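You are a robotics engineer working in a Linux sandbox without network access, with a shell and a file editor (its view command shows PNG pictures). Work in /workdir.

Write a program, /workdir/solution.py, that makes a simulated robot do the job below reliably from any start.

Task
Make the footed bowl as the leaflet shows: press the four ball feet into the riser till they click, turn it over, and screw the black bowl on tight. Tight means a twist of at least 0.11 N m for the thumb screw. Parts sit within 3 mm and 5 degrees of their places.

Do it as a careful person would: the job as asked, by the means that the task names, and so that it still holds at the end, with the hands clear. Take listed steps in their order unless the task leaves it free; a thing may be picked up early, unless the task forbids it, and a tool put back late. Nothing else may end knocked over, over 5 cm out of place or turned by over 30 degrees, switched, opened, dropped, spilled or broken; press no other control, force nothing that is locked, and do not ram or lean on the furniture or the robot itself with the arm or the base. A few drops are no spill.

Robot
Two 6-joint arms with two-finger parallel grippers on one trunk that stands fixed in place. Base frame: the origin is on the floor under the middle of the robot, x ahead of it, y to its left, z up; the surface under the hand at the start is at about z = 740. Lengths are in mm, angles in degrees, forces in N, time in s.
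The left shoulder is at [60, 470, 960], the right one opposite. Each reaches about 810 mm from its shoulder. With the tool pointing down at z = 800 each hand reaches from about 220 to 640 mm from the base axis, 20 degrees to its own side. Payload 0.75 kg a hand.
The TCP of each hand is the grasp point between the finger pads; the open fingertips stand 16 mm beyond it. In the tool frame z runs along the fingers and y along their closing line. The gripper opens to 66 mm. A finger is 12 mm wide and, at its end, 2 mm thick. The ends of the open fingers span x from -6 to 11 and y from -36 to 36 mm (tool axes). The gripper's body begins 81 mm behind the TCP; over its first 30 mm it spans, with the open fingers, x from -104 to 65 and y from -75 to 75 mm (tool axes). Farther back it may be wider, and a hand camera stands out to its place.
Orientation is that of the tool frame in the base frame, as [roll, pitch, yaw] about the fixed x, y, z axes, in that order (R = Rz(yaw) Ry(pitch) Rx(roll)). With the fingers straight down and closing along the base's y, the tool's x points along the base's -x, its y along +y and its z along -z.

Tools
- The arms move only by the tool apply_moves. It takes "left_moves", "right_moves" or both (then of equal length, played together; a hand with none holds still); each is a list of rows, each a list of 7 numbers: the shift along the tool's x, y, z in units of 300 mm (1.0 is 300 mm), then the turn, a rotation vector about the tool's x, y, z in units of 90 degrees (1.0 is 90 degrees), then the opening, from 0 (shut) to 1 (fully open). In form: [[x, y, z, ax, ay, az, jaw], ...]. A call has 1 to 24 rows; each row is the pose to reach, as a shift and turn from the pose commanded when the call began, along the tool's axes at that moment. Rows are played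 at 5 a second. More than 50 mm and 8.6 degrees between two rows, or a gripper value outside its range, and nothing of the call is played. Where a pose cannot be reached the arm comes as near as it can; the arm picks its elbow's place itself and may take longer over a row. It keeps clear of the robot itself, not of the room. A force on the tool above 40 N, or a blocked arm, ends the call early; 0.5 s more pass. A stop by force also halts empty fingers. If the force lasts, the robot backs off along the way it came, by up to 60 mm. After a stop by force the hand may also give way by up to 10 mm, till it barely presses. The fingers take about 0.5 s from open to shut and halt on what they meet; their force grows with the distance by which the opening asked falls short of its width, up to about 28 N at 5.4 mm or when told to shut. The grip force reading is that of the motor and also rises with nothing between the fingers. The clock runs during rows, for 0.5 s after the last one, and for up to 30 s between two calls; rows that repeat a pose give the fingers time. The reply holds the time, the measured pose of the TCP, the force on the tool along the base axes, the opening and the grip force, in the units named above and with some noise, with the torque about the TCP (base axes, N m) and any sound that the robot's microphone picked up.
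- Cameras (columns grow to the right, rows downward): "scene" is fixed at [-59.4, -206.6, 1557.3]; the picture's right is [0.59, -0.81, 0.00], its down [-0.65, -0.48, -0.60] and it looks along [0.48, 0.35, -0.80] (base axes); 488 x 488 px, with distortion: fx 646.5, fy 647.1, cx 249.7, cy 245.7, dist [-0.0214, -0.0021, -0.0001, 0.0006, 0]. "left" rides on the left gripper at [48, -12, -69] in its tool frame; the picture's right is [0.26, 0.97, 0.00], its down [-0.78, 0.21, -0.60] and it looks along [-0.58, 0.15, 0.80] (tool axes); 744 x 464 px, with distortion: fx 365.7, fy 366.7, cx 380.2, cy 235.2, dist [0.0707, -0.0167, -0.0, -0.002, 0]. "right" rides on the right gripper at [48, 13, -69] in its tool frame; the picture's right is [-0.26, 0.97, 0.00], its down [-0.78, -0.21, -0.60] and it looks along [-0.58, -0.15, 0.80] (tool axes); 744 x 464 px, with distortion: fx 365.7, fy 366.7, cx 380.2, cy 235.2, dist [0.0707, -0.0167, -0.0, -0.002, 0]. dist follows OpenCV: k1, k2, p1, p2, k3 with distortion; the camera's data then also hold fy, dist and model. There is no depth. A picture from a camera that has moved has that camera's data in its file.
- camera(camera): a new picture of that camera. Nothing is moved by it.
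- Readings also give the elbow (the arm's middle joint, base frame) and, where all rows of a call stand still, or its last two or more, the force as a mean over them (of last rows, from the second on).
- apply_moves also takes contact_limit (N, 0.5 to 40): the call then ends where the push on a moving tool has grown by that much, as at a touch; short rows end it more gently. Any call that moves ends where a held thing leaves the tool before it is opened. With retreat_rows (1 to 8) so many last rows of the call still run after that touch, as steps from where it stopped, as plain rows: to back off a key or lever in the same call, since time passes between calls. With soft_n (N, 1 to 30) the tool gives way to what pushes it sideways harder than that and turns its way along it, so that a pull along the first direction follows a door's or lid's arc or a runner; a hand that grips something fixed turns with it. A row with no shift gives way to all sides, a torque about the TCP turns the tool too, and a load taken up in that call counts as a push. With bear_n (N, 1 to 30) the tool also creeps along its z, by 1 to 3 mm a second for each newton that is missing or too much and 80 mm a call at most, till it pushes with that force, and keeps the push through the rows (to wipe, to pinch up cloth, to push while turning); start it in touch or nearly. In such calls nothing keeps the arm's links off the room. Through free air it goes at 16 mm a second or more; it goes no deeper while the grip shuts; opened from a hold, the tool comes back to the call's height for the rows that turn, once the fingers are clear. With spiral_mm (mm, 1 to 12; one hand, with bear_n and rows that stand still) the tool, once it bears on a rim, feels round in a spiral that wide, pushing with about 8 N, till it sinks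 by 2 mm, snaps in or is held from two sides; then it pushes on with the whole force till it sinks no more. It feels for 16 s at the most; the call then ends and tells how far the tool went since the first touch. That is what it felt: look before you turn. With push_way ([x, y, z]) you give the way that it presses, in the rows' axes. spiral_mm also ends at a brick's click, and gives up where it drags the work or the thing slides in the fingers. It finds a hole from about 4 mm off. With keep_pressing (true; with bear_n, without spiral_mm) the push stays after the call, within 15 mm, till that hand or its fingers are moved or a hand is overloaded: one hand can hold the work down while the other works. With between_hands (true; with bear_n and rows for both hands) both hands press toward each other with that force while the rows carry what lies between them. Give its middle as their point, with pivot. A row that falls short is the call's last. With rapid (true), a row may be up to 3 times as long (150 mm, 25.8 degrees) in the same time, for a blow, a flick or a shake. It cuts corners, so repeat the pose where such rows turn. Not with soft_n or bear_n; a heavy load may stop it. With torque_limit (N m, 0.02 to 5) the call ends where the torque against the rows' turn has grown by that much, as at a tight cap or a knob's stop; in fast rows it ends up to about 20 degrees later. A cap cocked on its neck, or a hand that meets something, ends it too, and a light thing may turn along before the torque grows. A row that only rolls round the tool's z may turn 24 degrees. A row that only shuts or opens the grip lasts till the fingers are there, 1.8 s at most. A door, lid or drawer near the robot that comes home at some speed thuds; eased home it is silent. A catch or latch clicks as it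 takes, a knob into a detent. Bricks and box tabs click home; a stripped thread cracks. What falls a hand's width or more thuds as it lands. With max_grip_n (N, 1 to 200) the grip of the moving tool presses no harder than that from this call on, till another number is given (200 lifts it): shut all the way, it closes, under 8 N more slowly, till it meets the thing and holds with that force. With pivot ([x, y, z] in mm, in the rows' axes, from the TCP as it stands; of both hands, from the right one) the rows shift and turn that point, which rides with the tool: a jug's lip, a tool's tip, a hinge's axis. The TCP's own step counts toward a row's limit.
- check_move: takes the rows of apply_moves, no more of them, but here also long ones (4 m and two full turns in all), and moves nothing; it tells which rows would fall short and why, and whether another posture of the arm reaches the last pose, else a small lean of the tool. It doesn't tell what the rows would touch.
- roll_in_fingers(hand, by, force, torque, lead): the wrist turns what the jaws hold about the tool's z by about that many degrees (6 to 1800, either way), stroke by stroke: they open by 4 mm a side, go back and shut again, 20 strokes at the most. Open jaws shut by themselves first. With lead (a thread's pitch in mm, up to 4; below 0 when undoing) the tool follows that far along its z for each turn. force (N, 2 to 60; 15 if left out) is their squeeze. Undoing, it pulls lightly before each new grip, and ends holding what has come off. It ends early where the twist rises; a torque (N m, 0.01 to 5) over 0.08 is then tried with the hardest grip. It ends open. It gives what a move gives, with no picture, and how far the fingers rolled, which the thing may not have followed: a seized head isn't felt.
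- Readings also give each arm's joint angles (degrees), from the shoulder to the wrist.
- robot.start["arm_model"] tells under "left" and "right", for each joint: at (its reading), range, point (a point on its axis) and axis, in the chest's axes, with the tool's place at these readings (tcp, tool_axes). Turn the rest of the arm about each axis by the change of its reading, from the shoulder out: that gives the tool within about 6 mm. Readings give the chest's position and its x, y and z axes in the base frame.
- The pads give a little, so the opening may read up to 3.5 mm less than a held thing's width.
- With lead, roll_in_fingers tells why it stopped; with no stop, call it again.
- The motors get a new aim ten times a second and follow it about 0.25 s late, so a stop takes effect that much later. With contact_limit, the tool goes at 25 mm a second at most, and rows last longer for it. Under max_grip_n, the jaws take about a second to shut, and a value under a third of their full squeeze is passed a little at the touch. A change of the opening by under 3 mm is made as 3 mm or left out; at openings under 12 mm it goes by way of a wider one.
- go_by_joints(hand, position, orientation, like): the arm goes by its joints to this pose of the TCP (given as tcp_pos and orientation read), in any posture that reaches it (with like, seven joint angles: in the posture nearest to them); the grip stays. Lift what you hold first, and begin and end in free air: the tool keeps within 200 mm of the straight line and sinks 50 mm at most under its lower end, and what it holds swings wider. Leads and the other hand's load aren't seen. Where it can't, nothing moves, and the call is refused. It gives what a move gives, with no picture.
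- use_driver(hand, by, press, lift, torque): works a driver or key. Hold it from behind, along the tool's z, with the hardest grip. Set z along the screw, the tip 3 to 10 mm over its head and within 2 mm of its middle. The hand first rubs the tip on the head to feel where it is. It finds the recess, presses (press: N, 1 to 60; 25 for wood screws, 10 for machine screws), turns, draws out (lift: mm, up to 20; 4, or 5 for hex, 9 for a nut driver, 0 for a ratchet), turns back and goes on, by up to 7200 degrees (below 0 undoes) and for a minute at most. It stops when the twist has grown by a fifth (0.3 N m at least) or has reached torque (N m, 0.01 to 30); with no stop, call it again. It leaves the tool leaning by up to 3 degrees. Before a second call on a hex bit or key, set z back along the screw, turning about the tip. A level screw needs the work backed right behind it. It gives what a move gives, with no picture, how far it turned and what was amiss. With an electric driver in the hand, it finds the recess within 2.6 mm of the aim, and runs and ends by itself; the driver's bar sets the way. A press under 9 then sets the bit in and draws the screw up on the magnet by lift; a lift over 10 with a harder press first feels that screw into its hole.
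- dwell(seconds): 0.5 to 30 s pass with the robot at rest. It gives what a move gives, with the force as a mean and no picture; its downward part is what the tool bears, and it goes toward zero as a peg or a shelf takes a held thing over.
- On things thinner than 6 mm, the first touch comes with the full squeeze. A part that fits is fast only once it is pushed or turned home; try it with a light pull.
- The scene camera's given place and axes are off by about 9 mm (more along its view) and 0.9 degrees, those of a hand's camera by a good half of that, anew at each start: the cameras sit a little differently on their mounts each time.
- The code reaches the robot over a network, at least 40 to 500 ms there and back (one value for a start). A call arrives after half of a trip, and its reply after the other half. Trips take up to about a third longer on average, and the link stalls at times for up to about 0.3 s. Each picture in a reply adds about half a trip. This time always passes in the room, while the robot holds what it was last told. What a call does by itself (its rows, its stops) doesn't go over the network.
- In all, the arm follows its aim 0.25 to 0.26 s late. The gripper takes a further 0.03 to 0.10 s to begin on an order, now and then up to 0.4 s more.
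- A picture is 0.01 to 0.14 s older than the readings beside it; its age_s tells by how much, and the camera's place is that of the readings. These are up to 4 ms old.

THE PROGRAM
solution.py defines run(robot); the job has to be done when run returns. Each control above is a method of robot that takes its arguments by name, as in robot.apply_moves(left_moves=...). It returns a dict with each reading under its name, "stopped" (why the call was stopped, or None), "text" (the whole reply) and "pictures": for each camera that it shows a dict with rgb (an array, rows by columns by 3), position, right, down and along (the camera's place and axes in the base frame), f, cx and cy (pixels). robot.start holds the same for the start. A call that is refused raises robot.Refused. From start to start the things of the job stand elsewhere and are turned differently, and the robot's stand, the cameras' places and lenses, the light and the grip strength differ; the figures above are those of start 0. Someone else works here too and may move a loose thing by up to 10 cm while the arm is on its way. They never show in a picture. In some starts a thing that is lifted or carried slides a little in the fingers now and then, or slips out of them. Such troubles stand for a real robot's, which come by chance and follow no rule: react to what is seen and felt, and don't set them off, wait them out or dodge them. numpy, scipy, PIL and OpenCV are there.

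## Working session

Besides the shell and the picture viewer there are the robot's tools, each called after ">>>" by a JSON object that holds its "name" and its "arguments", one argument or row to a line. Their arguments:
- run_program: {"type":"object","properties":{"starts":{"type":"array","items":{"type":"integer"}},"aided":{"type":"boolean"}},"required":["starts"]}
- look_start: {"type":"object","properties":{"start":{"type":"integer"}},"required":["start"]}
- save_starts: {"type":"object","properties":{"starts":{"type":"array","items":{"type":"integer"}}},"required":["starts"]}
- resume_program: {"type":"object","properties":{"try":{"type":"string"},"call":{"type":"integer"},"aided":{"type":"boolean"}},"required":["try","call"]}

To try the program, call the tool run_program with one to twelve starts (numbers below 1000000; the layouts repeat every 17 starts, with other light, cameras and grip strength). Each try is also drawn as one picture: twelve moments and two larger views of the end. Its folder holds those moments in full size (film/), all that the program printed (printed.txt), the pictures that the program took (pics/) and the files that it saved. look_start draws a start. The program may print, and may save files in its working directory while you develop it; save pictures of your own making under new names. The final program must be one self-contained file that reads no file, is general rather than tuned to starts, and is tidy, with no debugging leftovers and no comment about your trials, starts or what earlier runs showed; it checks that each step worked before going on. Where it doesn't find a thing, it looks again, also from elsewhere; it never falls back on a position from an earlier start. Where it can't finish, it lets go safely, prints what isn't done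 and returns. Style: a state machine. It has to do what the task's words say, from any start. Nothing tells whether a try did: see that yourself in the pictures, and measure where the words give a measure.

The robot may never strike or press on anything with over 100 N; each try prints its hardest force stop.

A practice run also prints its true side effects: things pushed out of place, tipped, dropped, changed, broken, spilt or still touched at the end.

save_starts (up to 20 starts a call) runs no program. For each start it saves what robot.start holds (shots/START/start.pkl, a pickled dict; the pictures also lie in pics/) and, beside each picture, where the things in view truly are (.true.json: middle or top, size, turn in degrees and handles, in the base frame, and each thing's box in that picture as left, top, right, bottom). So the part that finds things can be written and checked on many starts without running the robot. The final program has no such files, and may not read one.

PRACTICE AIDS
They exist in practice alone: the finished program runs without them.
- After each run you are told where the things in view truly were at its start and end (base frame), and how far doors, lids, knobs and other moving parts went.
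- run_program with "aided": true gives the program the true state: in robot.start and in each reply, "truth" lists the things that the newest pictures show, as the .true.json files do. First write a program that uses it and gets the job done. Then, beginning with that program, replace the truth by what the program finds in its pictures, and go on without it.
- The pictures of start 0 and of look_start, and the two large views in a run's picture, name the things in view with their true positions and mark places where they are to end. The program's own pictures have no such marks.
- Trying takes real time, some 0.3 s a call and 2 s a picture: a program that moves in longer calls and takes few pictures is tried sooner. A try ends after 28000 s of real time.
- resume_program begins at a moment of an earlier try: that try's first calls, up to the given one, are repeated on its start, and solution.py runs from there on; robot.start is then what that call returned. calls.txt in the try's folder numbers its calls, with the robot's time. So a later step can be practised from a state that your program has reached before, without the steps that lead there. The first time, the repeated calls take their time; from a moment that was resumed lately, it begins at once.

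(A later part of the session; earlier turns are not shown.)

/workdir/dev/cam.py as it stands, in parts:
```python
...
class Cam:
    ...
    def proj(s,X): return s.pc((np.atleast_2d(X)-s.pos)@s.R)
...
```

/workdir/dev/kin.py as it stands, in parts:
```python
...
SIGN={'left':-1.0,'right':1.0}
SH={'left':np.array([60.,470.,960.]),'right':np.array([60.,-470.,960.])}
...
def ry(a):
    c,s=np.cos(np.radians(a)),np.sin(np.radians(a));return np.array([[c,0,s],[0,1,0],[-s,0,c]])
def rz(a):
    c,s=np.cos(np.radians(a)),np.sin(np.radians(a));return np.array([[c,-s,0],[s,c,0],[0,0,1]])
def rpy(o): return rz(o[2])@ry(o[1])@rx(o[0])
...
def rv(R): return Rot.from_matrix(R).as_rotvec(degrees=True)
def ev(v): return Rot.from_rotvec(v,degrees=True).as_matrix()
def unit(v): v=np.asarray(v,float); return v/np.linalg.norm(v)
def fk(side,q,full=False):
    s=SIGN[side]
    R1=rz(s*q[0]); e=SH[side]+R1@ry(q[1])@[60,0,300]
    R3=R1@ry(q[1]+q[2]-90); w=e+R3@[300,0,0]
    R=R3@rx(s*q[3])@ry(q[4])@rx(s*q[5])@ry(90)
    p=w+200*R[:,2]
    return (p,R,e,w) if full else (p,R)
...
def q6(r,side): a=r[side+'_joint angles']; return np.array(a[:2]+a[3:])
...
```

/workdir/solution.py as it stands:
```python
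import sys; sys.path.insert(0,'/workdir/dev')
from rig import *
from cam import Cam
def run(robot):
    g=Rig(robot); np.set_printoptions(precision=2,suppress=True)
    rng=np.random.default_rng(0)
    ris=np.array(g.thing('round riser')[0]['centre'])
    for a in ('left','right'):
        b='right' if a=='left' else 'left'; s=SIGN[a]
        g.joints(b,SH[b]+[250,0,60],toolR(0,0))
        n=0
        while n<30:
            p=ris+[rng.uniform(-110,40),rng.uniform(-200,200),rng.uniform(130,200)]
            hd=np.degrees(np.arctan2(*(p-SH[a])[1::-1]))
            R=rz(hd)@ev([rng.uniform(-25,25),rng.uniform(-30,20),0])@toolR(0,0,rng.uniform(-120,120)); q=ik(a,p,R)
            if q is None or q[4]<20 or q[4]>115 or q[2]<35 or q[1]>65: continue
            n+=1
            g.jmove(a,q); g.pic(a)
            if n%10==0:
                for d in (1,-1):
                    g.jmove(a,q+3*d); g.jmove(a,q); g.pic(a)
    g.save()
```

View /workdir/tmp/a.png

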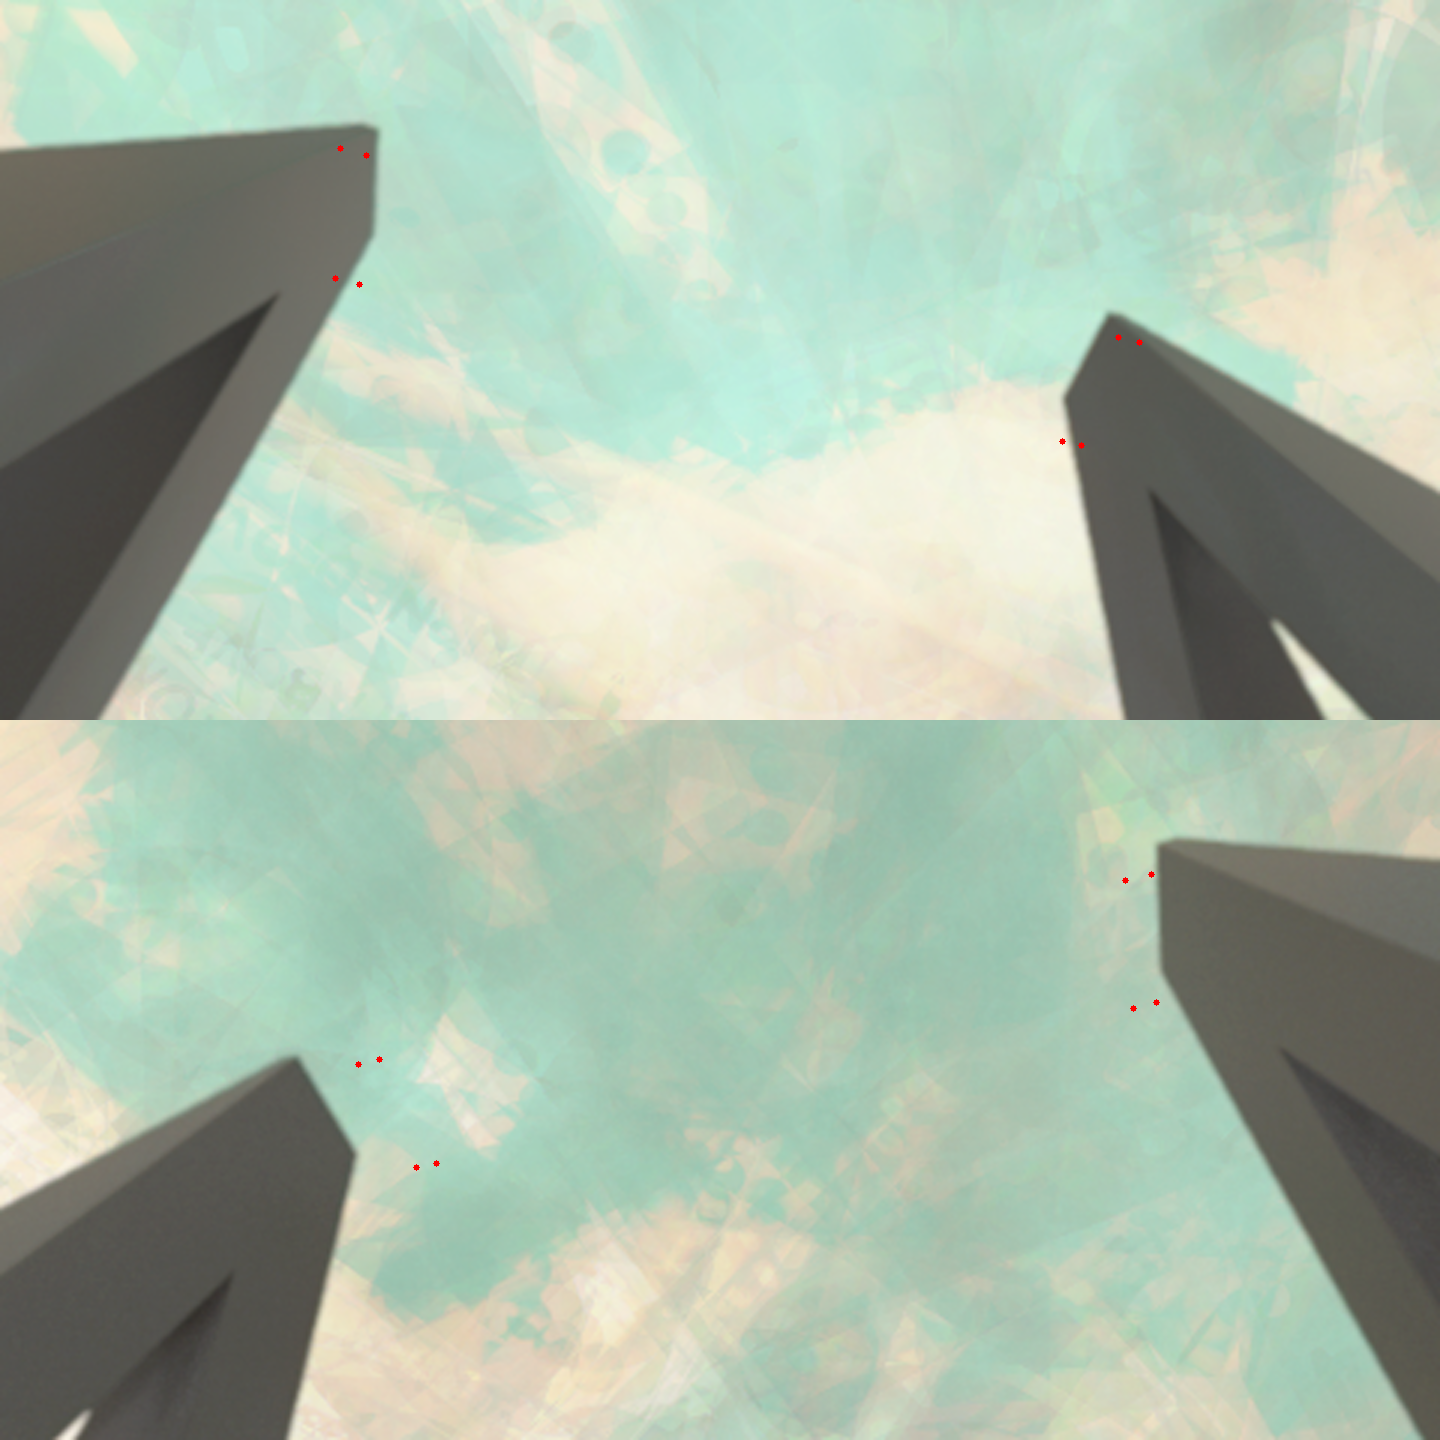

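```bash
cd /workdir; cat > tmp/fing.py <<'E'
import sys,glob; sys.path.insert(0,'/workdir/dev')
from cam import *
from scipy import ndimage as ndi
from scipy.optimize import least_squares
np.set_printoptions(precision=2,suppress=True,linewidth=170)
D=[]
for s in range(17):
    d=pickle.load(open(f'shots/{s}/start.pkl','rb'))
    for a in SH:
        c=Cam(d['pictures'][a]); p=np.array(d[a+'_tcp_pos']); R=rpy(d[a+'_orientation'])
        c.pos=R.T@(c.pos-p); c.R=R.T@c.R
        D.append((s,a,c,ndi.gaussian_filter(np.log(c.rgb.max(2)+10.),1)))
for a in SH: print(a,np.mean([c.pos for s,b,c,g in D if b==a],0),np.std([c.pos for s,b,c,g in D if b==a],0),np.mean([c.R.T for s,b,c,g in D if b==a],0).round(4).tolist())
def model(m):
    P=[];T=[];t=np.linspace(.15,.85,6)[:,None];u=np.linspace(.08,1,8)[:,None]
    for s in(-1,1):
        A=np.array([m[0],s*(33+m[2]),16]);A2=np.array([m[0],s*33,16]);B=np.array([m[1],s*33,16])
        for p0,p1,tt,sg in((A2,B,t,1),(B,B+[m[3],s*m[6],-22],u,1),(A,A+[m[4],s*m[5],-16],u,-1)):
            P.append(p0+tt*(p1-p0));T.append(np.tile(unit(p1-p0)*sg*s,(len(tt),1)))
    return np.vstack(P),np.vstack(T)
def look(c,m,t):
    P,T=model(m); uv=c.proj(P-t); d=c.proj(P-t+T)-uv; d/=np.linalg.norm(d,axis=1)[:,None]
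    return uv,np.c_[-d[:,1],d[:,0]]
def samp(g,uv): return ndi.map_coordinates(g,[uv[...,1],uv[...,0]],order=1,mode='nearest')
m=np.array([5.5,-5.5,1.5,-6,5,4,0]); TT=[]
G=np.stack(np.meshgrid(*[np.arange(-10,10.1,1.25)]*3),-1).reshape(-1,3)
for s,a,c,g in D:
    P,T=model(m); uv0,n=look(c,m,np.zeros(3))
    uv=c.proj((P[None]-G[:,None]).reshape(-1,3)).reshape(len(G),-1,2)
    sc=np.clip(samp(g,uv+4*n)-samp(g,uv-4*n),-.7,.7).mean(1); TT.append(G[sc.argmax()])
TT=np.array(TT)
for reach in (10,6,4,3):
    O=[]
    for (s,a,c,g),t in zip(D,TT):
        uv,n=look(c,m,t); k=np.arange(-reach,reach+.1,.25)
        pr=samp(np.exp(g),uv[:,None]+k[None,:,None]*n[:,None]); dd=np.gradient(pr,axis=1); i=dd.argmax(1)
        O.append((uv+k[i][:,None]*n,n,dd.max(1)>1.5))
    def res(x):
        T=x[7:].reshape(-1,3); o=[((look(c,x[:7],t)[0]-e)*n).sum(1)*ok for (s,a,c,g),t,(e,n,ok) in zip(D,T,O)]
        return np.r_[np.ravel(o),T.ravel()*.1,x[6]*.3]
    r=least_squares(res,np.r_[m,TT.ravel()],loss='cauchy',f_scale=.7,max_nfev=8); m=r.x[:7];TT=r.x[7:].reshape(-1,3)
    print(m,np.median(abs(r.fun[:-103])),TT.mean(0),TT.std(0))
print(TT[:4],np.abs(TT).max(0),np.median(abs(r.fun[:-103]).reshape(34,-1),1))
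E
python3 tmp/fing.py
cat > tmp/o2.py <<'E'
import sys; sys.path.insert(0,'/workdir/dev')
from truecam import *
np.set_printoptions(precision=2,suppress=True,linewidth=170)
DD=pickle.load(open('tmp/D.pkl','rb'))
for (run,a),D in list(DD.items())[:2]:
  for name,use in (('base',[]),('tilt',[15,16]),('z',[17]),('sag',[18,19,20]),('tilt+z',[15,16,17]),('scale',[21,22,23]),('len',[24,25,26]),('tilt z sag',list(range(15,21))),('all',list(range(15,27)))):
    def model(x,d):
        q=d['q']; p,R,e,w=fk(a,q,True); h=rz(SIGN[a]*q[0])[:,0]
        dq=x[:6].copy(); dq[1]+=x[18]*((w-SH[a])@h/300-1.5); dq[2]+=x[19]*((w+90*R[:,2]-e)@h/300-1); dq[4]+=x[20]*(R[:,2]@h)
        dq[:3]+=x[21:24]*(q[:3]-[50,30,80])/100
        p,R,e,w=fk(a,q+dq,True); p=p+x[24]*unit(e-SH[a])+x[25]*unit(w-e)
        B=rz(-d['yaw']-x[12])@ev([x[15],x[16],0])
        return B@(p+R@(d['X']+x[6:9])-[*d['ctr'][:2],749+x[17]]),B@R@ev(x[9:12])@d['RX']
    def res(x,wxy):
        o=[]
        for d in D:
            p,R=model(x,d); e=np.r_[d['o']-x[13:15],d['h']]-p; e[:2]=((e[:2]+10)%20-10)*wxy
            o.append(np.r_[e,rv(d['R']@R.T)*4])
        pr=np.full(12,100.); pr[np.array(use,int)-15]=.1
        return np.r_[np.ravel(o),x[:6]*.1,x[6:9]*.1,x[9:12]*1,x[12]*2,x[13:15]*.01,x[15:]*pr]
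    if name=='base':
        x=least_squares(res,np.zeros(27),loss='soft_l1',args=(0,)).x
        r=res(x,1)[:-27].reshape(-1,6); x[13:15]=np.angle(np.exp(2j*np.pi*r[:,:2]/20).sum(0))*20/2/np.pi
        x0=least_squares(res,x,loss='soft_l1',args=(1,)).x
    x=least_squares(res,x0,loss='soft_l1',args=(1,),max_nfev=15).x
    r=res(x,1)[:-27].reshape(-1,6)/[1,1,1,4,4,4]
    print(a,name,1.48*np.median(abs(r),0),x[6:9],x[use])
E
python3 tmp/o2.py
```

```text
left [ 47.85 -12.69 -68.9 ] [0.38 0.24 0.16] [[0.2564, 0.9666, 0.0001], [-0.7754, 0.2058, -0.597], [-0.5771, 0.153, 0.8022]]
right [ 47.54  12.58 -69.24] [0.52 0.58 0.6 ] [[-0.2555, 0.9668, 0.0001], [-0.7757, -0.205, -0.5969], [-0.5771, -0.1526, 0.8023]]
[ 5.43 -5.31  2.35 -6.71  3.94  5.02  1.53] 0.5899011250565758 [-3.34  0.18  1.35] [3.83 2.61 4.91]
[ 4.91 -5.07  2.23 -7.85  3.44  6.3   2.16] 0.2893558739102156 [-3.32  0.16 -0.02] [3.95 2.62 5.4 ]
[ 4.93 -5.06  2.25 -7.85  3.38  6.43  2.18] 0.2746051496237374 [-3.32  0.16 -0.07] [3.96 2.63 5.39]
[ 5.23 -4.8   2.11 -7.8   3.29  6.7   2.15] 0.2477121147942658 [-3.07  0.18 -0.06] [4.01 2.63 5.46]
[[-1.29  0.73 -4.02]
 [-7.11  0.95 10.32]
 [-5.56  1.87 -5.88]
 [ 0.73 -4.05  3.62]] [12.13  6.1  13.83] [0.39 0.25 0.23 0.16 0.19 0.5  0.22 0.24 0.5  0.25 0.23 0.46 0.22 0.47 0.28 0.23 0.33 0.19 0.25 0.28 0.47 0.11 0.28 0.26 0.62 0.24 0.08 0.58 0.36 0.22 0.12 0.22 0.23
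 0.35]
left base [0.24 0.7  0.65 0.12 0.08 0.13] [ 1.66  1.7  -4.14] []
left tilt [0.27 0.24 0.25 0.06 0.06 0.05] [ 1.81  1.74 -4.42] [-0.42  0.39]
left z [0.27 0.64 0.71 0.12 0.09 0.14] [ 1.65  1.7  -4.49] [0.92]
left sag [0.3  0.37 0.64 0.09 0.07 0.14] [ 1.69  1.77 -4.7 ] [-0.15 -0.63 -0.33]
left tilt+z [0.27 0.24 0.26 0.05 0.04 0.06] [ 1.81  1.74 -4.62] [-0.25  0.54  2.74]
left scale [0.31 0.49 0.69 0.13 0.07 0.13] [ 1.63  1.73 -4.52] [-0.02 -0.48 -0.17]
left len [0.3  0.5  0.71 0.13 0.08 0.15] [ 1.63  1.74 -4.5 ] [-0.49  0.72  0.  ]
left tilt z sag [0.28 0.22 0.29 0.04 0.03 0.06] [ 1.8   1.74 -4.71] [-0.24  0.52  2.54 -0.04  0.06 -0.16]
left all [0.27 0.25 0.29 0.03 0.03 0.06] [ 1.8   1.74 -4.72] [-0.24  0.52  2.07  0.02  0.01 -0.13 -0.02 -0.01  0.01 -0.39  0.32  0.  ]
right base [0.35 0.24 0.57 0.09 0.05 0.09] [-2.24  1.81  4.02] []
right tilt [0.23 0.22 0.16 0.05 0.06 0.03] [-2.3   1.97  3.73] [0.49 0.46]
right z [0.37 0.27 0.53 0.09 0.05 0.09] [-2.25  1.82  3.66] [1.58]
right sag [0.34 0.24 0.52 0.08 0.05 0.09] [-2.22  1.81  3.95] [-0.02 -0.32  0.07]
right tilt+z [0.22 0.21 0.15 0.04 0.05 0.03] [-2.3   1.97  3.68] [0.32 0.6  2.89]
right scale [0.28 0.31 0.56 0.08 0.07 0.11] [-2.25  1.82  3.66] [-0.49  0.05  0.16]
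right len [0.3  0.24 0.55 0.09 0.05 0.09] [-2.23  1.8   3.81] [-0.7   0.07  0.  ]
right tilt z sag [0.19 0.22 0.17 0.04 0.04 0.03] [-2.31  1.98  3.64] [ 0.32  0.6   3.32  0.07  0.1  -0.03]
right all [0.19 0.17 0.15 0.04 0.04 0.02] [-2.31  1.97  3.51] [ 0.33  0.6   3.1  -0.06  0.01 -0.03  0.08  0.32  0.01 -0.77 -0.36  0.  ]
```

```bash
cd /workdir; cat > tmp/o.py <<'E'
import sys,glob; sys.path.insert(0,'/workdir/dev')
from cam import *
np.set_printoptions(precision=3,suppress=True,linewidth=170)
for run in ('007_start0','007_start11'):
  L=pickle.load(open(f'runs/{run}/log.pkl','rb'))
  for a in SH:
    A=[];B=[];RR=[]
    for e in L:
        if e.get('a')!=a: continue
        r=e['r']; q=q6(r,a); p,R,el,w=fk(a,q,True); R1=rz(SIGN[a]*q[0])@ry(q[1])
        A.append(np.c_[R[:,2],unit(w-el),R1[:,0],R1[:,2],np.eye(3),R[:,0]]); B.append(r[a+'_tcp_pos']-p); RR.append(rv(rpy(r[a+'_orientation'])@R.T))
    A=np.vstack(A);B=np.ravel(B)
    for k in (1,2,8):
        x=np.linalg.lstsq(A[:,:k],B,rcond=None)[0]; print(a,x,(B-A[:,:k]@x).std())
    X=[]
    for e in L:
        if e.get('c')==a:
            c=Cam(e['r']['pictures'][a]); r=e['last']; R=rpy(r[a+'_orientation']); X.append(np.r_[R.T@(c.pos-r[a+'_tcp_pos']),rv(R.T@c.R)])
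    print(np.std(RR,0),np.median(X,0),np.std(X,0))
E
python3 tmp/o.py
```

```text
left [-0.396] 0.3299542527167183
left [-0.282 -0.35 ] 0.2691468572405098
left [-0.248 -0.044 -0.504  0.026  0.066 -0.08  -0.08  -0.03 ] 0.2391824380097162
[0.052 0.063 0.051] [ 47.761 -12.789 -69.045 -31.176 -23.948  72.428] [0.244 0.241 0.207 0.043 0.058 0.039]
right [-0.47] 0.2861433638360562
right [-0.336 -0.324] 0.2680444885877286
right [-0.265 -0.343 -0.349 -0.02   0.171  0.159 -0.079 -0.164] 0.2514598758163259
[0.052 0.047 0.051] [ 48.098  12.371 -69.437 -25.698 -33.382 100.763] [0.412 0.304 0.225 0.055 0.042 0.031]
left [-0.432] 0.3820466489262045
left [-0.297 -0.414] 0.3080727656415854
left [-0.028 -0.134 -0.632  0.084  0.161 -0.155  0.061 -0.071] 0.27157165612938905
[0.061 0.055 0.051] [ 47.89  -12.776 -68.939 -31.179 -24.006  72.445] [0.263 0.276 0.189 0.048 0.044 0.035]
right [-0.533] 0.3106224177037529
right [-0.437 -0.316] 0.28780679877768234
right [-0.076 -0.05  -0.292 -0.15  -0.013 -0.025  0.393 -0.099] 0.27128491845429203
[0.053 0.06  0.058] [ 48.135  12.469 -69.393 -25.64  -33.408 100.805] [0.309 0.39  0.239 0.049 0.054 0.034]
```

```bash
mkdir -p /workdir/parts; cd /workdir; cat > parts/10_base.py <<'E'
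"""Build the footed bowl: feet into the riser, riser turned over, bowl screwed on.

Lengths are in mm and angles in degrees.  The hand cameras are calibrated on the
grid of the cutting mat and on the fingertips while the job runs, and every
grasp and fit is aimed by a fresh picture.
"""
from dataclasses import dataclass

import cv2
import numpy as np
from scipy import ndimage
from scipy.optimize import least_squares
from scipy.spatial.transform import Rotation

# ---------------------------------------------------------------- dimensions

TABLE_Z = 740.0
MAT_Z = 749.0
GRID_PITCH = 20.0
BALL_R = 12.5
PIN_R = 4.0
PIN_END = 21.5                  # from the ball's middle to the end of its pin
RISER_R = 55.0
RISER_H = 18.0
SOCKET_RING = 38.0
SOCKET_R = 4.25
BORE_R = 3.25

SHOULDER = {"left": np.array([60.0, 470.0, 960.0]), "right": np.array([60.0, -470.0, 960.0])}
HANDED = {"left": -1.0, "right": 1.0}
UPPER_ARM = np.array([60.0, 0.0, 300.0])
FOREARM = 299.7
HAND = 199.7
JOINT_LOW = np.array([-170.0, -100.0, 22.0, -170.0, -100.0, -170.0])
JOINT_HIGH = np.array([170.0, 66.0, 172.0, 170.0, 121.0, 170.0])
FULL_OPEN = 66.0
UP = np.array([0.0, 0.0, 1.0])


class Setback(Exception):
    """A step did not work; it may be tried again."""


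# ------------------------------------------------------------------ geometry

def rot_x(angle):
    c, s = np.cos(np.radians(angle)), np.sin(np.radians(angle))
    return np.array([[1, 0, 0], [0, c, -s], [0, s, c]])


def rot_y(angle):
    c, s = np.cos(np.radians(angle)), np.sin(np.radians(angle))
    return np.array([[c, 0, s], [0, 1, 0], [-s, 0, c]])


def rot_z(angle):
    c, s = np.cos(np.radians(angle)), np.sin(np.radians(angle))
    return np.array([[c, -s, 0], [s, c, 0], [0, 0, 1]])


def turn(vector):
    """The rotation matrix of a rotation vector."""
    return cv2.Rodrigues(np.radians(np.asarray(vector, float)))[0]


def turn_of(matrix):
    """The rotation vector of a rotation matrix."""
    return Rotation.from_matrix(matrix).as_rotvec(degrees=True)


def length(v):
    return np.linalg.norm(v, axis=-1)


def unit(v):
    v = np.asarray(v, float)
    return v / np.maximum(length(v), 1e-12)[..., None]


def angle_between(a, b):
    return np.degrees(np.arccos(np.clip(np.sum(unit(a) * unit(b), -1), -1, 1)))


def swing(a, b):
    """The smallest rotation that takes direction a to direction b."""
    return turn(unit(np.cross(a, b)) * angle_between(a, b))


def bearing(v):
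    return np.degrees(np.arctan2(v[1], v[0]))


def level(heading):
    """The level unit vector(s) with that heading."""
    a = np.radians(heading)
    return np.stack([np.cos(a), np.sin(a), np.zeros_like(a)], -1)


def at_height(point, z):
    return np.array([point[0], point[1], z], float)


def across(axis):
    """Two unit vectors at right angles to an axis and to each other."""
    u = unit(np.cross(axis, [1.0, 0, 0] if abs(axis[0]) < 0.8 else [0, 1.0, 0]))
    return u, np.cross(axis, u)


def ring(axis, count):
    """Unit vectors evenly spread round an axis."""
    u, v = across(unit(axis))
    a = np.arange(count)[:, None] * 2 * np.pi / count
    return np.cos(a) * u + np.sin(a) * v


def tool_axes(heading, lean=0.0, roll=0.0):
    """Fingers down, leaning toward the heading; with no roll the camera is on the low side."""
    return rot_z(heading) @ rot_y(180 - lean) @ rot_z(roll)


# ---------------------------------------------------------------- kinematics

def linkage(side, q):
    """TCP, tool axes, elbow and wrist for six joint angles."""
    s = HANDED[side]
    waist = rot_z(s * q[0])
    elbow = SHOULDER[side] + waist @ rot_y(q[1]) @ UPPER_ARM
    fore = waist @ rot_y(q[1] + q[2] - 90)
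    wrist = elbow + FOREARM * fore[:, 0]
    axes = fore @ rot_x(s * q[3]) @ rot_y(q[4]) @ rot_x(s * q[5]) @ rot_y(90)
    return wrist + HAND * axes[:, 2], axes, elbow, wrist


def jacobian(side, q):
    """Shift (mm) and turn (degrees) of the TCP for a degree of each joint."""
    s = HANDED[side]
    tcp, axes, elbow, wrist = linkage(side, q)
    waist = rot_z(s * q[0])
    fore = waist @ rot_y(q[1] + q[2] - 90) @ rot_x(s * q[3])
    hinges = np.array([s * UP, waist[:, 1], waist[:, 1], s * fore[:, 0], fore[:, 1], s * axes[:, 2]])
    points = np.array([SHOULDER[side], SHOULDER[side], elbow, wrist, wrist, wrist])
    return np.vstack([np.radians(np.cross(hinges, tcp - points).T), hinges.T])


def postures(side, tcp, axes):
    """The elbow-up joint angles, wrist bent either way, that reach a pose."""
    s = HANDED[side]
    wrist = tcp - HAND * axes[:, 2] - SHOULDER[side]
    upper, span = length(UPPER_ARM), length(wrist)
    if not 60 < span < upper + FOREARM:
        return []
    offset = np.degrees(np.arctan2(UPPER_ARM[0], UPPER_ARM[2]))
    lift = np.arccos((upper ** 2 + span ** 2 - FOREARM ** 2) / (2 * upper * span))
    fold = np.arccos((upper ** 2 + FOREARM ** 2 - span ** 2) / (2 * upper * FOREARM))
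    heading = bearing(wrist)
    q2 = np.degrees(np.arctan2(length(wrist[:2]), wrist[2]) - lift) - offset
    q3 = 180 - np.degrees(fold) + offset
    m = (rot_z(heading) @ rot_y(q2 + q3 - 90)).T @ axes @ rot_y(-90)
    return [np.array([s * heading, q2, q3,
                      s * np.degrees(np.arctan2(b * m[1, 0], -b * m[2, 0])),
                      b * np.degrees(np.arccos(np.clip(m[0, 0], -1, 1))),
                      s * np.degrees(np.arctan2(b * m[0, 1], b * m[0, 2]))]) for b in (1, -1)]


def joints_at(side, tcp, axes, near):
    """The joint angles of a pose that lies close to that of the angles `near`."""
    weight = np.array([1, 1, 1, 3, 3, 3.0])
    q = np.array(near, float)
    for _ in range(3):
        p, r = linkage(side, q)[:2]
        miss = np.r_[tcp - p, turn_of(axes @ r.T)] * weight
        j = jacobian(side, q) * weight[:, None]
        q += np.linalg.solve(j.T @ j + 0.01 * np.eye(6), j.T @ miss)
    return q

E
cat > parts/20_view.py <<'E'

# ------------------------------------------------------------------ pictures

class View:
    """A picture together with the place and the lens of its camera."""

    def __init__(self, picture):
        self.rgb = np.asarray(picture["rgb"], np.float32)
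        self.pos = np.array(picture["position"], float)
        u, _, vt = np.linalg.svd(np.array([picture["right"], picture["down"], picture["along"]], float).T)
        self.axes = u @ vt
        self.lens = np.array([[picture["f"], 0, picture["cx"]],
                              [0, picture.get("fy", picture["f"]), picture["cy"]], [0, 0, 1.0]])
        self.dist = np.array(picture.get("dist", np.zeros(5)), float)
        self.soft = cv2.GaussianBlur(self.rgb, (0, 0), 1.0)
        self.fingers = np.zeros(self.rgb.shape[:2], bool)

    def project(self, points):
        c = (np.asarray(points, float) - self.pos) @ self.axes
        depth = np.maximum(c[..., 2], 1e-3)
        x, y = np.clip(c[..., 0] / depth, -1.7, 1.7), np.clip(c[..., 1] / depth, -1.7, 1.7)
        r = x * x + y * y
        k1, k2, p1, p2, k3 = self.dist
        gain = 1 + r * (k1 + r * (k2 + r * k3))
        u = x * gain + 2 * p1 * x * y + p2 * (r + 2 * x * x)
        v = y * gain + p1 * (r + 2 * y * y) + 2 * p2 * x * y
        return np.stack([self.lens[0, 0] * u + self.lens[0, 2], self.lens[1, 1] * v + self.lens[1, 2]], -1)

    def rays(self, pixels):
        pixels = np.asarray(pixels, float)
        flat = cv2.undistortPoints(pixels.reshape(-1, 1, 2), self.lens, self.dist).reshape(pixels.shape)
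        return unit(np.concatenate([flat, np.ones_like(flat[..., :1])], -1)) @ self.axes.T

    def on_level(self, pixels, z):
        """Where the pixels' rays meet the level plane at height z."""
        d = self.rays(pixels)
        return self.pos + d * ((z - self.pos[2]) / np.minimum(d[..., 2], -1e-3))[..., None]

    def pixels_per_mm(self, point):
        return self.lens[0, 0] / max((point - self.pos) @ self.axes[:, 2], 1.0)

    def inside(self, pixels, margin=2):
        h, w = self.rgb.shape[:2]
        u, v = pixels[..., 0], pixels[..., 1]
        return (u >= margin) & (u <= w - 1 - margin) & (v >= margin) & (v <= h - 1 - margin)

    def shows(self, pixels, margin=2):
        """Which pixels lie in the picture and off the hand's own fingers."""
        return self.inside(pixels, margin) & (sample(self.fingers.astype(np.float32), pixels) < 0.5)


def sample(image, pixels):
    """Bilinear values of an image at an array of (column, row) places."""
    flat = np.asarray(pixels, float).reshape(-1, 2)
    planes = image[..., None] if image.ndim == 2 else image
    values = [ndimage.map_coordinates(planes[..., k], flat[:, ::-1].T, order=1, mode="nearest")
              for k in range(planes.shape[2])]
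    return np.stack(values, -1).reshape(np.shape(pixels)[:-1] + image.shape[2:])


def seek_edges(image, pixels, normals, reach):
    """Along each normal, the steepest rise of a grey image or change of a colour one, and its size."""
    steps = np.arange(-reach - 0.5, reach + 0.6, 0.5)
    profile = sample(image, pixels[:, None] + steps[:, None] * normals[:, None])
    slope = profile[:, 2:] - profile[:, :-2]
    if image.ndim == 3:
        slope = length(slope)
    best = np.clip(slope.argmax(1), 1, slope.shape[1] - 2)
    rows = np.arange(len(best))
    a, b, c = (slope[rows, best + k] for k in (-1, 0, 1))
    shift = steps[best + 1] + 0.25 * np.clip((a - c) / np.minimum(a - 2 * b + c, -1e-6), -2, 2)
    return pixels + shift[:, None] * normals, np.where(b >= np.maximum(a, c), b, 0.0)


def mat_mask(view):
    red, green, blue = np.moveaxis(cv2.GaussianBlur(view.rgb, (0, 0), 2.0), -1, 0)
    return (green > 1.1 * red) & (green > 45) & (green > blue) & (blue > 0.65 * green)


# ------------------------------------------------------------ the mat's grid

def grid_lines(view):
    """Points on the mat's pale lines: their rays, the normals of the lines' planes, weights."""
    grey = np.log(view.rgb.mean(2) + 5)
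    gx, gy, xx, xy, yy = (ndimage.gaussian_filter(grey, 1.6, order=o)
                          for o in ((0, 1), (1, 0), (0, 2), (1, 1), (2, 0)))
    mat = ndimage.binary_erosion(mat_mask(view) & ~view.fingers, iterations=6)
    if mat.sum() < 3000:
        return None
    spread = np.hypot((xx - yy) / 2, xy)
    ridge, along = spread - (xx + yy) / 2, spread + (xx + yy) / 2
    tilt = 0.5 * np.arctan2(2 * xy, xx - yy) + np.pi / 2
    nx, ny = np.cos(tilt), np.sin(tilt)
    off = (gx * nx + gy * ny) / np.maximum(ridge, 1e-9)
    floor = max(0.0015, 3.5 * np.median(np.abs(xx[mat])))
    rows, cols = np.nonzero(mat & (ridge > floor) & (np.abs(along) < 0.45 * ridge) & (np.abs(off) < 0.6))
    if len(rows) < 150:
        return None
    keep = slice(None, None, len(rows) // 3000 + 1)
    at = rows[keep], cols[keep]
    pixels = np.c_[at[1] + off[at] * nx[at], at[0] + off[at] * ny[at]]
    rays = view.rays(pixels)
    planes = unit(np.cross(rays, view.rays(pixels + np.c_[-ny[at], nx[at]])))
    weight = np.minimum(ridge[at], np.percentile(ridge[at], 70))
    steep = rays[:, 2] < -0.3
    if steep.sum() < 150:
        return None
    return rays[steep] @ view.axes, planes[steep] @ view.axes, weight[steep] / weight[steep].mean()


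def grid_heading(view, lines):
    """The heading of the mat's lines, within 45 degrees of straight ahead."""
    _, planes, weight = lines
    normal = planes @ view.axes.T
    return np.degrees(np.angle(np.sum(weight * np.exp(4j * np.arctan2(-normal[:, 0], normal[:, 1]))))) / 4


def fit_grid(lines, pos, axes, spread):
    """Correct a camera's pose in the grid's frame, given with its covariance.

    Returns the correction (shift, turn) and the covariance left, or None.
    """
    rays, planes, weight = lines
    prior = np.linalg.inv(spread)
    twist = np.zeros(3)
    for scale in (0.15, 0.1, 0.07, 0.05, 0.04, 0.04):
        normal = planes @ (turn(twist) @ axes).T
        runs = (np.abs(normal[:, 1]) < np.abs(normal[:, 0])).astype(int)
        miss = normal[np.arange(len(runs)), runs]
        j = np.radians(np.cross(normal, np.eye(3)[runs]))
        w = weight / (1 + (miss / scale) ** 2) ** 2 / 0.15 ** 2
        hold = np.linalg.inv(spread[3:, 3:])
        twist -= np.linalg.solve(j.T @ (j * w[:, None]) + hold, j.T @ (w * miss) + hold @ twist)
    straight = np.abs(miss) < 0.15
    if straight.sum() < 120:
        return None
    rays, weight, fixed = rays[straight], weight[straight], 1 - runs[straight]
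    rows = np.arange(len(rays))

    d = rays @ (turn(twist) @ axes).T
    slope = d[rows, fixed] / -d[:, 2]
    band = 3 * np.sqrt(spread[2, 2]) + 1
    heights = pos[2] + np.arange(-band, band, 0.25)
    waves = weight * np.exp(2j * np.pi * (pos[fixed] + heights[:, None] * slope) / GRID_PITCH)
    sums = np.stack([waves[:, fixed == k].sum(1) for k in (0, 1)], 1)
    best = np.abs(sums).sum(1).argmax()
    if np.abs(sums[best]).sum() < 0.45 * weight.sum():
        return None
    x = np.r_[-np.angle(sums[best]) * GRID_PITCH / (2 * np.pi), heights[best] - pos[2], twist]

    for scale in (4, 3, 2, 1.5, 1, 1, 0.8, 0.8):
        d = rays @ (turn(x[3:]) @ axes).T
        height = pos[2] + x[2]
        slope = d[rows, fixed] / -d[:, 2]
        miss = (pos[fixed] + x[fixed] + height * slope + GRID_PITCH / 2) % GRID_PITCH - GRID_PITCH / 2
        pull = height * (np.eye(3)[fixed] + slope[:, None] * UP) / -d[:, 2:]
        pixel = length(pull) / 366
        j = np.c_[fixed == 0, fixed == 1, slope, np.radians(np.cross(d, pull))] / pixel[:, None]
        miss = miss / pixel
        w = weight / (1 + (miss / scale) ** 2) ** 2 / 3.0 ** 2
        known = j.T @ (j * w[:, None]) + prior
        x -= np.linalg.solve(known, j.T @ (w * miss) + prior @ x)
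    if np.average(np.abs(miss) < 1.2, weights=weight) < 0.5 or x @ prior @ x > 80:
        return None
    return x, np.linalg.inv(known)


# ---------------------------------------------------------------- fingertips

def fingertip_edges(width):
    """Points on the outline of both fingertips as the hand camera sees it, and the outline's way."""
    points, ways = [], []
    short, long = np.linspace(0.15, 0.85, 6)[:, None], np.linspace(0.08, 1, 8)[:, None]
    for s in (-1, 1):
        near, far = np.array([8.3, s * width / 2, 16]), np.array([-1.7, s * width / 2, 16])
        for start, run, steps, sense in ((near, far - near, short, s),
                                         (far, np.array([-7.8, s * 2.15, -22]), long, s),
                                         (near + [0, s * 2.1, 0], np.array([3.3, s * 6.7, -16]), long, -s)):
            points.append(start + steps * run)
            ways.append(np.tile(sense * unit(run), (len(steps), 1)))
    return np.vstack(points), np.vstack(ways)


def fit_fingertips(view, tcp, axes, width):
    """How far the camera sits from its assumed place on the hand (tool axes), or None."""
    points, ways = fingertip_edges(width)

    def outline(shift):
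        return view.project(tcp + (points - shift[..., None, :]) @ axes.T)

    way = unit(view.project(tcp + (points + ways) @ axes.T) - outline(np.zeros(3)))
    normals = np.c_[-way[:, 1], way[:, 0]]
    bright = view.soft.max(2)
    side, deep = np.arange(-10, 10.1, 1.25), np.arange(-20, 20.1, 2.0)
    shifts = np.stack(np.meshgrid(side, side, deep), -1).reshape(-1, 3) @ (axes.T @ view.axes).T
    pixels, grey = outline(shifts), np.log(bright + 10)
    contrast = np.clip(sample(grey, pixels + 4 * normals) - sample(grey, pixels - 4 * normals), -0.7, 0.7)
    shift = shifts[contrast.mean(1).argmax()]
    for reach in (7, 4, 3):
        edges, size = seek_edges(bright, outline(shift), normals, reach)
        fit = least_squares(lambda s: np.sum((outline(s) - edges) * normals, 1) * (size > 6),
                            shift, loss="cauchy", f_scale=0.7)
        shift = fit.x
    agree = ((np.abs(fit.fun) < 1.2) & (size > 6)).reshape(2, -1).mean(1)
    return shift if agree.min() > 0.65 else None


FINGER_SHAPE = np.array([[9, 0, 16.5], [-2.5, 0, 16.5], [9, 3, 16.5], [-2.5, 3, 16.5], [13, 10, 0],
                         [-10.5, 1.5, -6], [22, 3, -25], [22, 20, -25], [-24, 5, -42], [29, 3, -45], [29, 27, -42]])


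def finger_mask(view, tcp, axes, width):
    """The pixels that the hand's own fingers cover."""
    mask = np.zeros(view.rgb.shape[:2], np.uint8)
    for s in (-1, 1):
        corners = (FINGER_SHAPE + [0, width / 2, 0]) * [1, s, 1]
        cv2.fillConvexPoly(mask, cv2.convexHull(view.project(tcp + corners @ axes.T).astype(np.int32)), 1)
    return mask.astype(bool)

E
cat > parts/40_arm.py <<'E'

# ---------------------------------------------------------------------- arms

class Calibration:
    """A Kalman filter for the errors between an arm's readings and its true pose."""

    JOINTS, TILT, MOUNT, AIM = slice(0, 5), slice(5, 7), slice(7, 10), slice(10, 13)
    HEADING, ORIGIN, LIFT, LOCAL = 13, slice(14, 16), 16, slice(17, 23)
    LOCAL_SIZE = np.array([0.6, 0.6, 0.6, 0.12, 0.12, 0.12])

    def __init__(self, side, mount, aim):
        self.side, self.mount, self.aim = side, mount, aim
        self.x = np.zeros(23)
        self.spread = np.diag(np.r_[0.7, 0.7, 3, 3, 3, 0.5, 0.5, 5, 5, 5, 0.5, 0.5, 0.5,
                                    3, 30, 30, 3, self.LOCAL_SIZE] ** 2)
        self.grid_fits = 0
        self.finger_fits = 0
        self.last = None

    def tool(self, q, x=None):
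        """The true TCP and tool axes at these joint readings."""
        x = self.x if x is None else x
        tcp, axes = linkage(self.side, q + np.r_[0, x[self.JOINTS]])[:2]
        base, local = turn([*x[self.TILT], 0]), x[self.LOCAL]
        root = SHOULDER[self.side]
        return root + base @ (tcp - root) + x[self.LIFT] * UP + local[:3], turn(local[3:]) @ base @ axes

    def camera(self, q, x=None):
        x = self.x if x is None else x
        tcp, axes = self.tool(q, x)
        axes = axes @ turn(x[self.AIM])
        return tcp + axes @ (self.mount + x[self.MOUNT]), axes @ self.aim

    def postures(self, tcp, axes):
        """The joint readings within the joints' ranges at which the tool truly has this pose."""
        base, local, root = turn([*self.x[self.TILT], 0]), self.x[self.LOCAL], SHOULDER[self.side]
        tcp = root + base.T @ (tcp - root - self.x[self.LIFT] * UP - local[:3])
        found = [q - np.r_[0, self.x[self.JOINTS]]
                 for q in postures(self.side, tcp, base.T @ turn(local[3:]).T @ axes)]
        return [q for q in found if np.all(q > JOINT_LOW) and np.all(q < JOINT_HIGH)]

    def over_grid(self, q, x):
        """The camera's pose in the frame of the mat's grid."""
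        pos, axes = self.camera(q, x)
        back = rot_z(-x[self.HEADING])
        return back @ (pos - [400, 0, MAT_Z]) - [*x[self.ORIGIN], 0], back @ axes

    def learn(self, slopes, change, left):
        """Take in that quantities with these slopes changed so, and have this covariance left."""
        before = slopes @ self.spread @ slopes.T
        gain = self.spread @ slopes.T @ np.linalg.inv(before)
        self.x = self.x + gain @ change
        self.spread = self.spread - gain @ (before - left) @ gain.T

    def fade(self, q):
        """Errors that belong to one posture fade as the arm leaves it."""
        keep = np.ones(len(self.x))
        keep[self.LOCAL] = 0.9 * np.exp(-length(q - (q if self.last is None else self.last)) / 40)
        self.x = self.x * keep
        self.spread = self.spread * np.outer(keep, keep)
        self.spread[self.LOCAL, self.LOCAL] += np.diag((1 - keep[self.LOCAL] ** 2) * self.LOCAL_SIZE ** 2)
        self.last = q

    def see_fingers(self, view, q, width):
        view.pos, view.axes = self.camera(q)
        tcp, axes = self.tool(q)
        shift = fit_fingertips(view, tcp, axes, width)
        if shift is None:
            return
        slopes = np.eye(len(self.x))[self.MOUNT]
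        before = slopes @ self.spread @ slopes.T
        if shift @ np.linalg.solve(before + np.eye(3), shift) < 25:
            left = np.linalg.inv(np.linalg.inv(before) + np.eye(3) / 0.6 ** 2)
            self.learn(slopes, left @ shift / 0.6 ** 2, left)
            self.finger_fits += 1

    def see_grid(self, view, q):
        view.pos, view.axes = self.camera(q)
        lines = grid_lines(view)
        if lines is None or (self.grid_fits == 0 and len(lines[0]) < 600):
            return False
        if self.grid_fits == 0:
            self.x[self.HEADING] = grid_heading(view, lines)
        pos, axes = self.over_grid(q, self.x)
        slopes = np.zeros((6, len(self.x)))
        for k, step in enumerate(0.05 * np.eye(len(self.x))):
            p, r = self.over_grid(q, self.x + step)
            slopes[:, k] = np.r_[p - pos, turn_of(r @ axes.T)] / 0.05
        fit = fit_grid(lines, pos, axes, slopes @ self.spread @ slopes.T)
        if fit is None:
            return False
        self.learn(slopes, *fit)
        for _ in range(2):
            p, r = self.over_grid(q, self.x)
            rest = np.r_[pos + fit[0][:3] - p, turn_of(turn(fit[0][3:]) @ axes @ r.T)]
            self.learn(slopes, rest, slopes @ self.spread @ slopes.T)
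        self.grid_fits += 1
        return True


class Arm:
    """One arm: its readings, its camera, and moves that allow for sag and friction."""

    def __init__(self, robot, side, readings):
        self.robot, self.side, self.readings = robot, side, readings
        view = View(robot.start["pictures"][side])
        tcp, axes = self.read_pose()
        self.cal = Calibration(side, axes.T @ (view.pos - tcp), axes.T @ view.axes)
        self.aimed = self.q - self.sag(self.q)
        self.way = np.zeros(6)
        self.bias = np.zeros((2, 6))
        self.opening = min(self.width, FULL_OPEN)

    def reading(self, name):
        return np.array(self.readings[self.side + "_" + name], float)

    def read_pose(self):
        roll, pitch, yaw = self.reading("orientation")
        return self.reading("tcp_pos"), rot_z(yaw) @ rot_y(pitch) @ rot_x(roll)

    @property
    def q(self):
        return joints_at(self.side, *self.read_pose(), np.delete(self.reading("joint angles"), 2))

    @property
    def width(self):
        return float(self.reading("width"))

    def pose(self):
        return self.cal.tool(self.q)

    def look(self):
        """A picture from the hand camera, with the camera's true pose."""
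        view = View(self.robot.camera(camera=self.side)["pictures"][self.side])
        axes = view.axes @ self.cal.aim.T
        q = joints_at(self.side, view.pos - axes @ self.cal.mount, axes, self.q)
        self.cal.fade(q)
        if self.cal.finger_fits < 4 and self.width > 60:
            self.cal.see_fingers(view, q, self.width)
        view.pos, view.axes = self.cal.camera(q)
        view.fingers = finger_mask(view, *self.cal.tool(q), self.width)
        view.on_grid = self.cal.see_grid(view, q)
        view.pos, view.axes = self.cal.camera(q)
        view.tool = self.cal.tool(q)
        return view

    def sag(self, q):
        """How far the joints come to rest beyond their command, friction aside."""
        tcp, _, elbow, wrist = linkage(self.side, q)
        ahead = level(HANDED[self.side] * q[0])
        reach = (0.25 * elbow + 0.45 * wrist + 0.3 * tcp - SHOULDER[self.side]) @ ahead
        return np.array([0, 0.0031 * reach, 0.0013 * ((0.6 * wrist + 0.4 * tcp - elbow) @ ahead), 0, 0.05, 0])

    def command_for(self, q):
        """The command that brings the joints to q, each moving its present way."""
        sag = self.sag(q)
        friction = np.array([0.29, 0.15 + 0.47 * abs(sag[1]), 0.45, 0.15, 0.15, 0.3])
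        learnt = np.where(self.way > 0, self.bias[0], self.bias[1]) * np.abs(self.way)
        return q - sag + self.way * friction + learnt

    def send(self, commands, **options):
        """Play joint commands as rows of tool poses; gives the reply."""
        tcp, axes = linkage(self.side, self.aimed)[:2]
        rows = []
        for command in commands:
            p, r = linkage(self.side, command)[:2]
            rows.append([*(axes.T @ (p - tcp) / 300), *(turn_of(axes.T @ r) / 90), self.opening / FULL_OPEN])
        reply = self.robot.apply_moves(**{self.side + "_moves": np.array(rows).tolist()}, **options)
        self.readings.update(reply)
        self.aimed = commands[-1]
        return reply

    def follow(self, path, pace=30.0, rest=1, **options):
        """Move through joint angles at `pace` mm a row, easing out at the end."""
        path = np.vstack([self.q, path])
        steps = np.diff(path, axis=0)
        moves = [jacobian(self.side, q) @ step for q, step in zip(path, steps)]
        cost = [max(length(m[:3]) / pace, length(m[3:]) / min(6.0, pace / 3), np.abs(s).max() / 12, 1e-6)
                for m, s in zip(moves, steps)]
        marks = np.r_[0, np.cumsum(cost)]
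        tail = np.array([0.9, 0.35, 0.1, 0.0])
        body = np.linspace(marks[-1], 0.9, max(int(np.ceil(marks[-1] - 0.9)), 0) + 1)[1:-1]
        commands, last = [], path[0]
        for left in np.r_[body, tail[tail < 0.8 * marks[-1]]]:
            q = np.array([np.interp(marks[-1] - left, marks, joint) for joint in path.T])
            moving = np.abs(q - last) > 0.04
            self.way = np.where(moving, np.sign(q - last), self.way)
            last = np.where(moving, q, last)
            commands.append(self.command_for(q))
        commands = self.spaced(commands + commands[-1:] * rest)
        for k in range(0, len(commands), 24):
            reply = self.send(commands[k:k + 24], **options)
            if reply["stopped"]:
                break
        return reply

    def spaced(self, commands):
        """The commands with more put between any two that are too far apart for a row."""
        out, last = [], self.aimed
        for command in commands:
            (p, r), (p0, r0) = linkage(self.side, command)[:2], linkage(self.side, last)[:2]
            parts = int(max(length(p - p0) / 45, length(turn_of(r @ r0.T)) / 8)) + 1
            out += [last + (command - last) * (k + 1) / parts for k in range(parts)]
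            last = command
        return out

    def resync(self):
        """Make the commanded pose known again after a call that moved it by itself."""
        self.way = np.zeros(6)
        command = self.command_for(self.q)
        tcp, axes = linkage(self.side, command)[:2]
        orientation = Rotation.from_matrix(axes).as_euler("xyz", degrees=True)
        self.readings.update(self.robot.go_by_joints(hand=self.side, position=tcp.tolist(),
                                                     orientation=orientation.tolist(),
                                                     like=np.insert(command, 2, 0).tolist()))
        self.aimed = command

    def grip(self, opening, rows=2, **options):
        self.opening = opening
        return self.send([self.aimed] * rows, **options)

E
cat > dev/harness.py <<'E'
import pickle, time
class Logged:
    """wraps the robot, logs every call"""
    def __init__(s,robot):
        s._r=robot; s.start=robot.start; s.Refused=robot.Refused; s.f=open('log.pkl','wb'); s.n=0; s.truth=robot.start.get('truth'); s.t=0
        pickle.dump(('start',{},robot.start),s.f)
    def note(s,kind,obj): pickle.dump(('note:'+kind,obj,None),s.f); s.f.flush()
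    def __getattr__(s,name):
        f=getattr(s._r,name)
        def g(**k):
            s.n+=1
            try: r=f(**k)
            except s.Refused as e:
                pickle.dump((name,k,{'refused':str(e)}),s.f); print('REFUSED',name,e); raise
            if r.get('truth'): s.truth=r['truth']
            s.t=r.get('time',s.t)
            pickle.dump((name,k,r),s.f); s.f.flush(); return r
        return g
    def thing(s,n): return [t for t in s.truth if t['name']==n]
def load(run):
    out=[]
    with open(f'/workdir/runs/{run}/log.pkl','rb') as f:
        while True:
            try: out.append(pickle.load(f))
            except (EOFError,pickle.UnpicklingError): return out
E
cat > dev/build.py <<'E'
import glob,sys
src=''.join(open(f).read() for f in sorted(glob.glob('/workdir/parts/*.py'))).rstrip()+'\n'
open('/workdir/dev/core.py','w').write(src)
if len(sys.argv)>1:
    tail='' if sys.argv[1]=='final' else '\n\n'+open(sys.argv[1]).read()
    open('/workdir/solution.py','w').write(src+tail)
E
python3 dev/build.py
cat > tmp/o.py <<'E'
import sys,glob,time; sys.path.insert(0,'/workdir/dev')
from core import *
import pickle
np.set_printoptions(precision=2,suppress=True,linewidth=170)
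class Fake:
    pass
for run in ('007_start0','007_start11','007_start26'):
  L=pickle.load(open(f'runs/{run}/log.pkl','rb'))
  for a in SHOULDER:
    P=[e for e in L if e.get('c')==a]
    rb=Fake(); rb.start=P[0]['r']; rd=dict(P[0]['last']); arm=Arm(rb,a,rd)
    old=arm.cal.see_fingers; sh=[]
    out=[]; t=time.time()
    arm.cal.finger_fits=0
    for i,e in enumerate(P):
        rd.update(e['last']); rb.camera=lambda camera: e['r']
        arm.cal.fade(arm.q); pr=arm.cal.camera(arm.q)
        v=arm.look(); out.append(np.r_[length(v.pos-pr[0]),length(turn_of(v.axes@pr[1].T)),v.on_grid])
        if i==3: m4=arm.cal.x[7:10].copy()
        if i>30:
            s=fit_fingertips(v,*v.tool,arm.width)
            if s is not None: sh.append(s)
    out=np.array(out); print(run,a,'t',round((time.time()-t)/len(P),2),'ok',out[:,2].mean().round(2),arm.cal.finger_fits,'m4',m4,'x',arm.cal.x[:17]); print('  inn',out[:12,0],np.median(out[12:,:2],0),'finger',np.mean(sh,0),np.std(sh,0))
E
python3 tmp/o.py
```

```text
007_start0 left t 0.08 ok 0.78 4 m4 [ 1.02  0.08 -3.17] x [ -0.51  -2.02   1.75  -2.31  -0.63   0.63   0.99   2.42  -0.91  -2.93   0.19   0.3   -0.1    3.05   1.52 -13.41  -1.83]
  inn [13.43  5.84  2.38  4.29  3.76  0.3   0.3   0.88  2.26  0.93  0.74  0.56] [1.38 0.39] finger [-0.62  1.15 -0.9 ] [0.03 0.03 0.02]
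007_start0 right t 0.07 ok 1.0 4 m4 [-4.6   0.44 10.39] x [  0.15   0.19  -0.95  -0.8    1.65  -0.03  -0.24  -4.45   0.59  10.43   0.09  -0.27   0.05   0.36   2.31 -10.71  -0.06]
  inn [11.54  1.04  0.99  0.76  1.2   0.66  0.41  0.56  0.74  0.76  0.69  1.01] [0.8  0.13] finger [-0.26 -0.29 -0.02] [0.01 0.01 0.06]
007_start11 left t 0.12 ok 1.0 1 m4 [ 1.69  2.21 -0.94] x [-0.29 -0.02 -2.82  0.95  0.5   0.15  0.31  1.76  1.86 -1.    0.18 -0.64 -0.01  0.42  2.78 14.08 -0.35]
  inn [7.57 1.68 0.69 0.28 0.79 0.55 0.19 0.56 0.73 0.38 0.62 0.91] [0.56 0.1 ] finger nan nan
007_start11 right t 0.12 ok 1.0 4 m4 [-2.11  1.57  3.88] x [-0.35 -0.31  2.91 -0.49 -1.49  0.38  0.56 -1.93  1.67  4.01  0.28  0.43 -0.05  0.58 -5.76 14.09 -0.77]
  inn [8.14 0.86 1.3  0.65 0.81 1.01 0.62 0.09 0.55 0.31 0.61 0.8 ] [0.59 0.1 ] finger [-0.46  0.19 -0.15] [0. 0. 0.]
007_start26 left t 0.07 ok 1.0 4 m4 [ 2.42  2.08 -8.56] x [-0.08 -0.08 -1.35  2.02  2.14  0.16  0.21  2.63  2.37 -8.45 -0.03 -0.52 -0.06 -0.3   5.14  1.19  0.01]
  inn [8.39 5.15 4.24 0.95 0.26 1.02 0.26 0.64 0.8  0.7  0.99 0.95] [0.73 0.3 ] finger [-0.32 -0.33 -0.19] [0.01 0.01 0.02]
007_start26 right t 0.06 ok 1.0 4 m4 [ 5.05  1.26 -2.54] x [ 0.06 -0.76  1.08 -3.48 -3.52  0.11  0.34  5.09  1.49 -2.68 -0.24  0.3  -0.11 -0.57  2.37 21.58 -0.84]
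  inn [8.78 5.12 0.22 0.61 0.66 0.86 1.22 0.4  0.65 1.07 0.55 1.  ] [0.8  0.17] finger [-0.15 -0.42  0.14] [0.02 0.   0.03]
numpy/_core/fromnumeric.py:3860: RuntimeWarning: Mean of empty slice.
  return _methods._mean(a, axis=axis, dtype=dtype,
numpy/_core/_methods.py:144: RuntimeWarning: invalid value encountered in scalar divide
  ret = ret.dtype.type(ret / rcount)
numpy/_core/_methods.py:222: RuntimeWarning: Degrees of freedom <= 0 for slice
  ret = _var(a, axis=axis, dtype=dtype, out=out, ddof=ddof,
numpy/_core/_methods.py:180: RuntimeWarning: invalid value encountered in divide
  arrmean = um.true_divide(arrmean, div, out=arrmean,
numpy/_core/_methods.py:214: RuntimeWarning: invalid value encountered in scalar divide
  ret = ret.dtype.type(ret / rcount)
```

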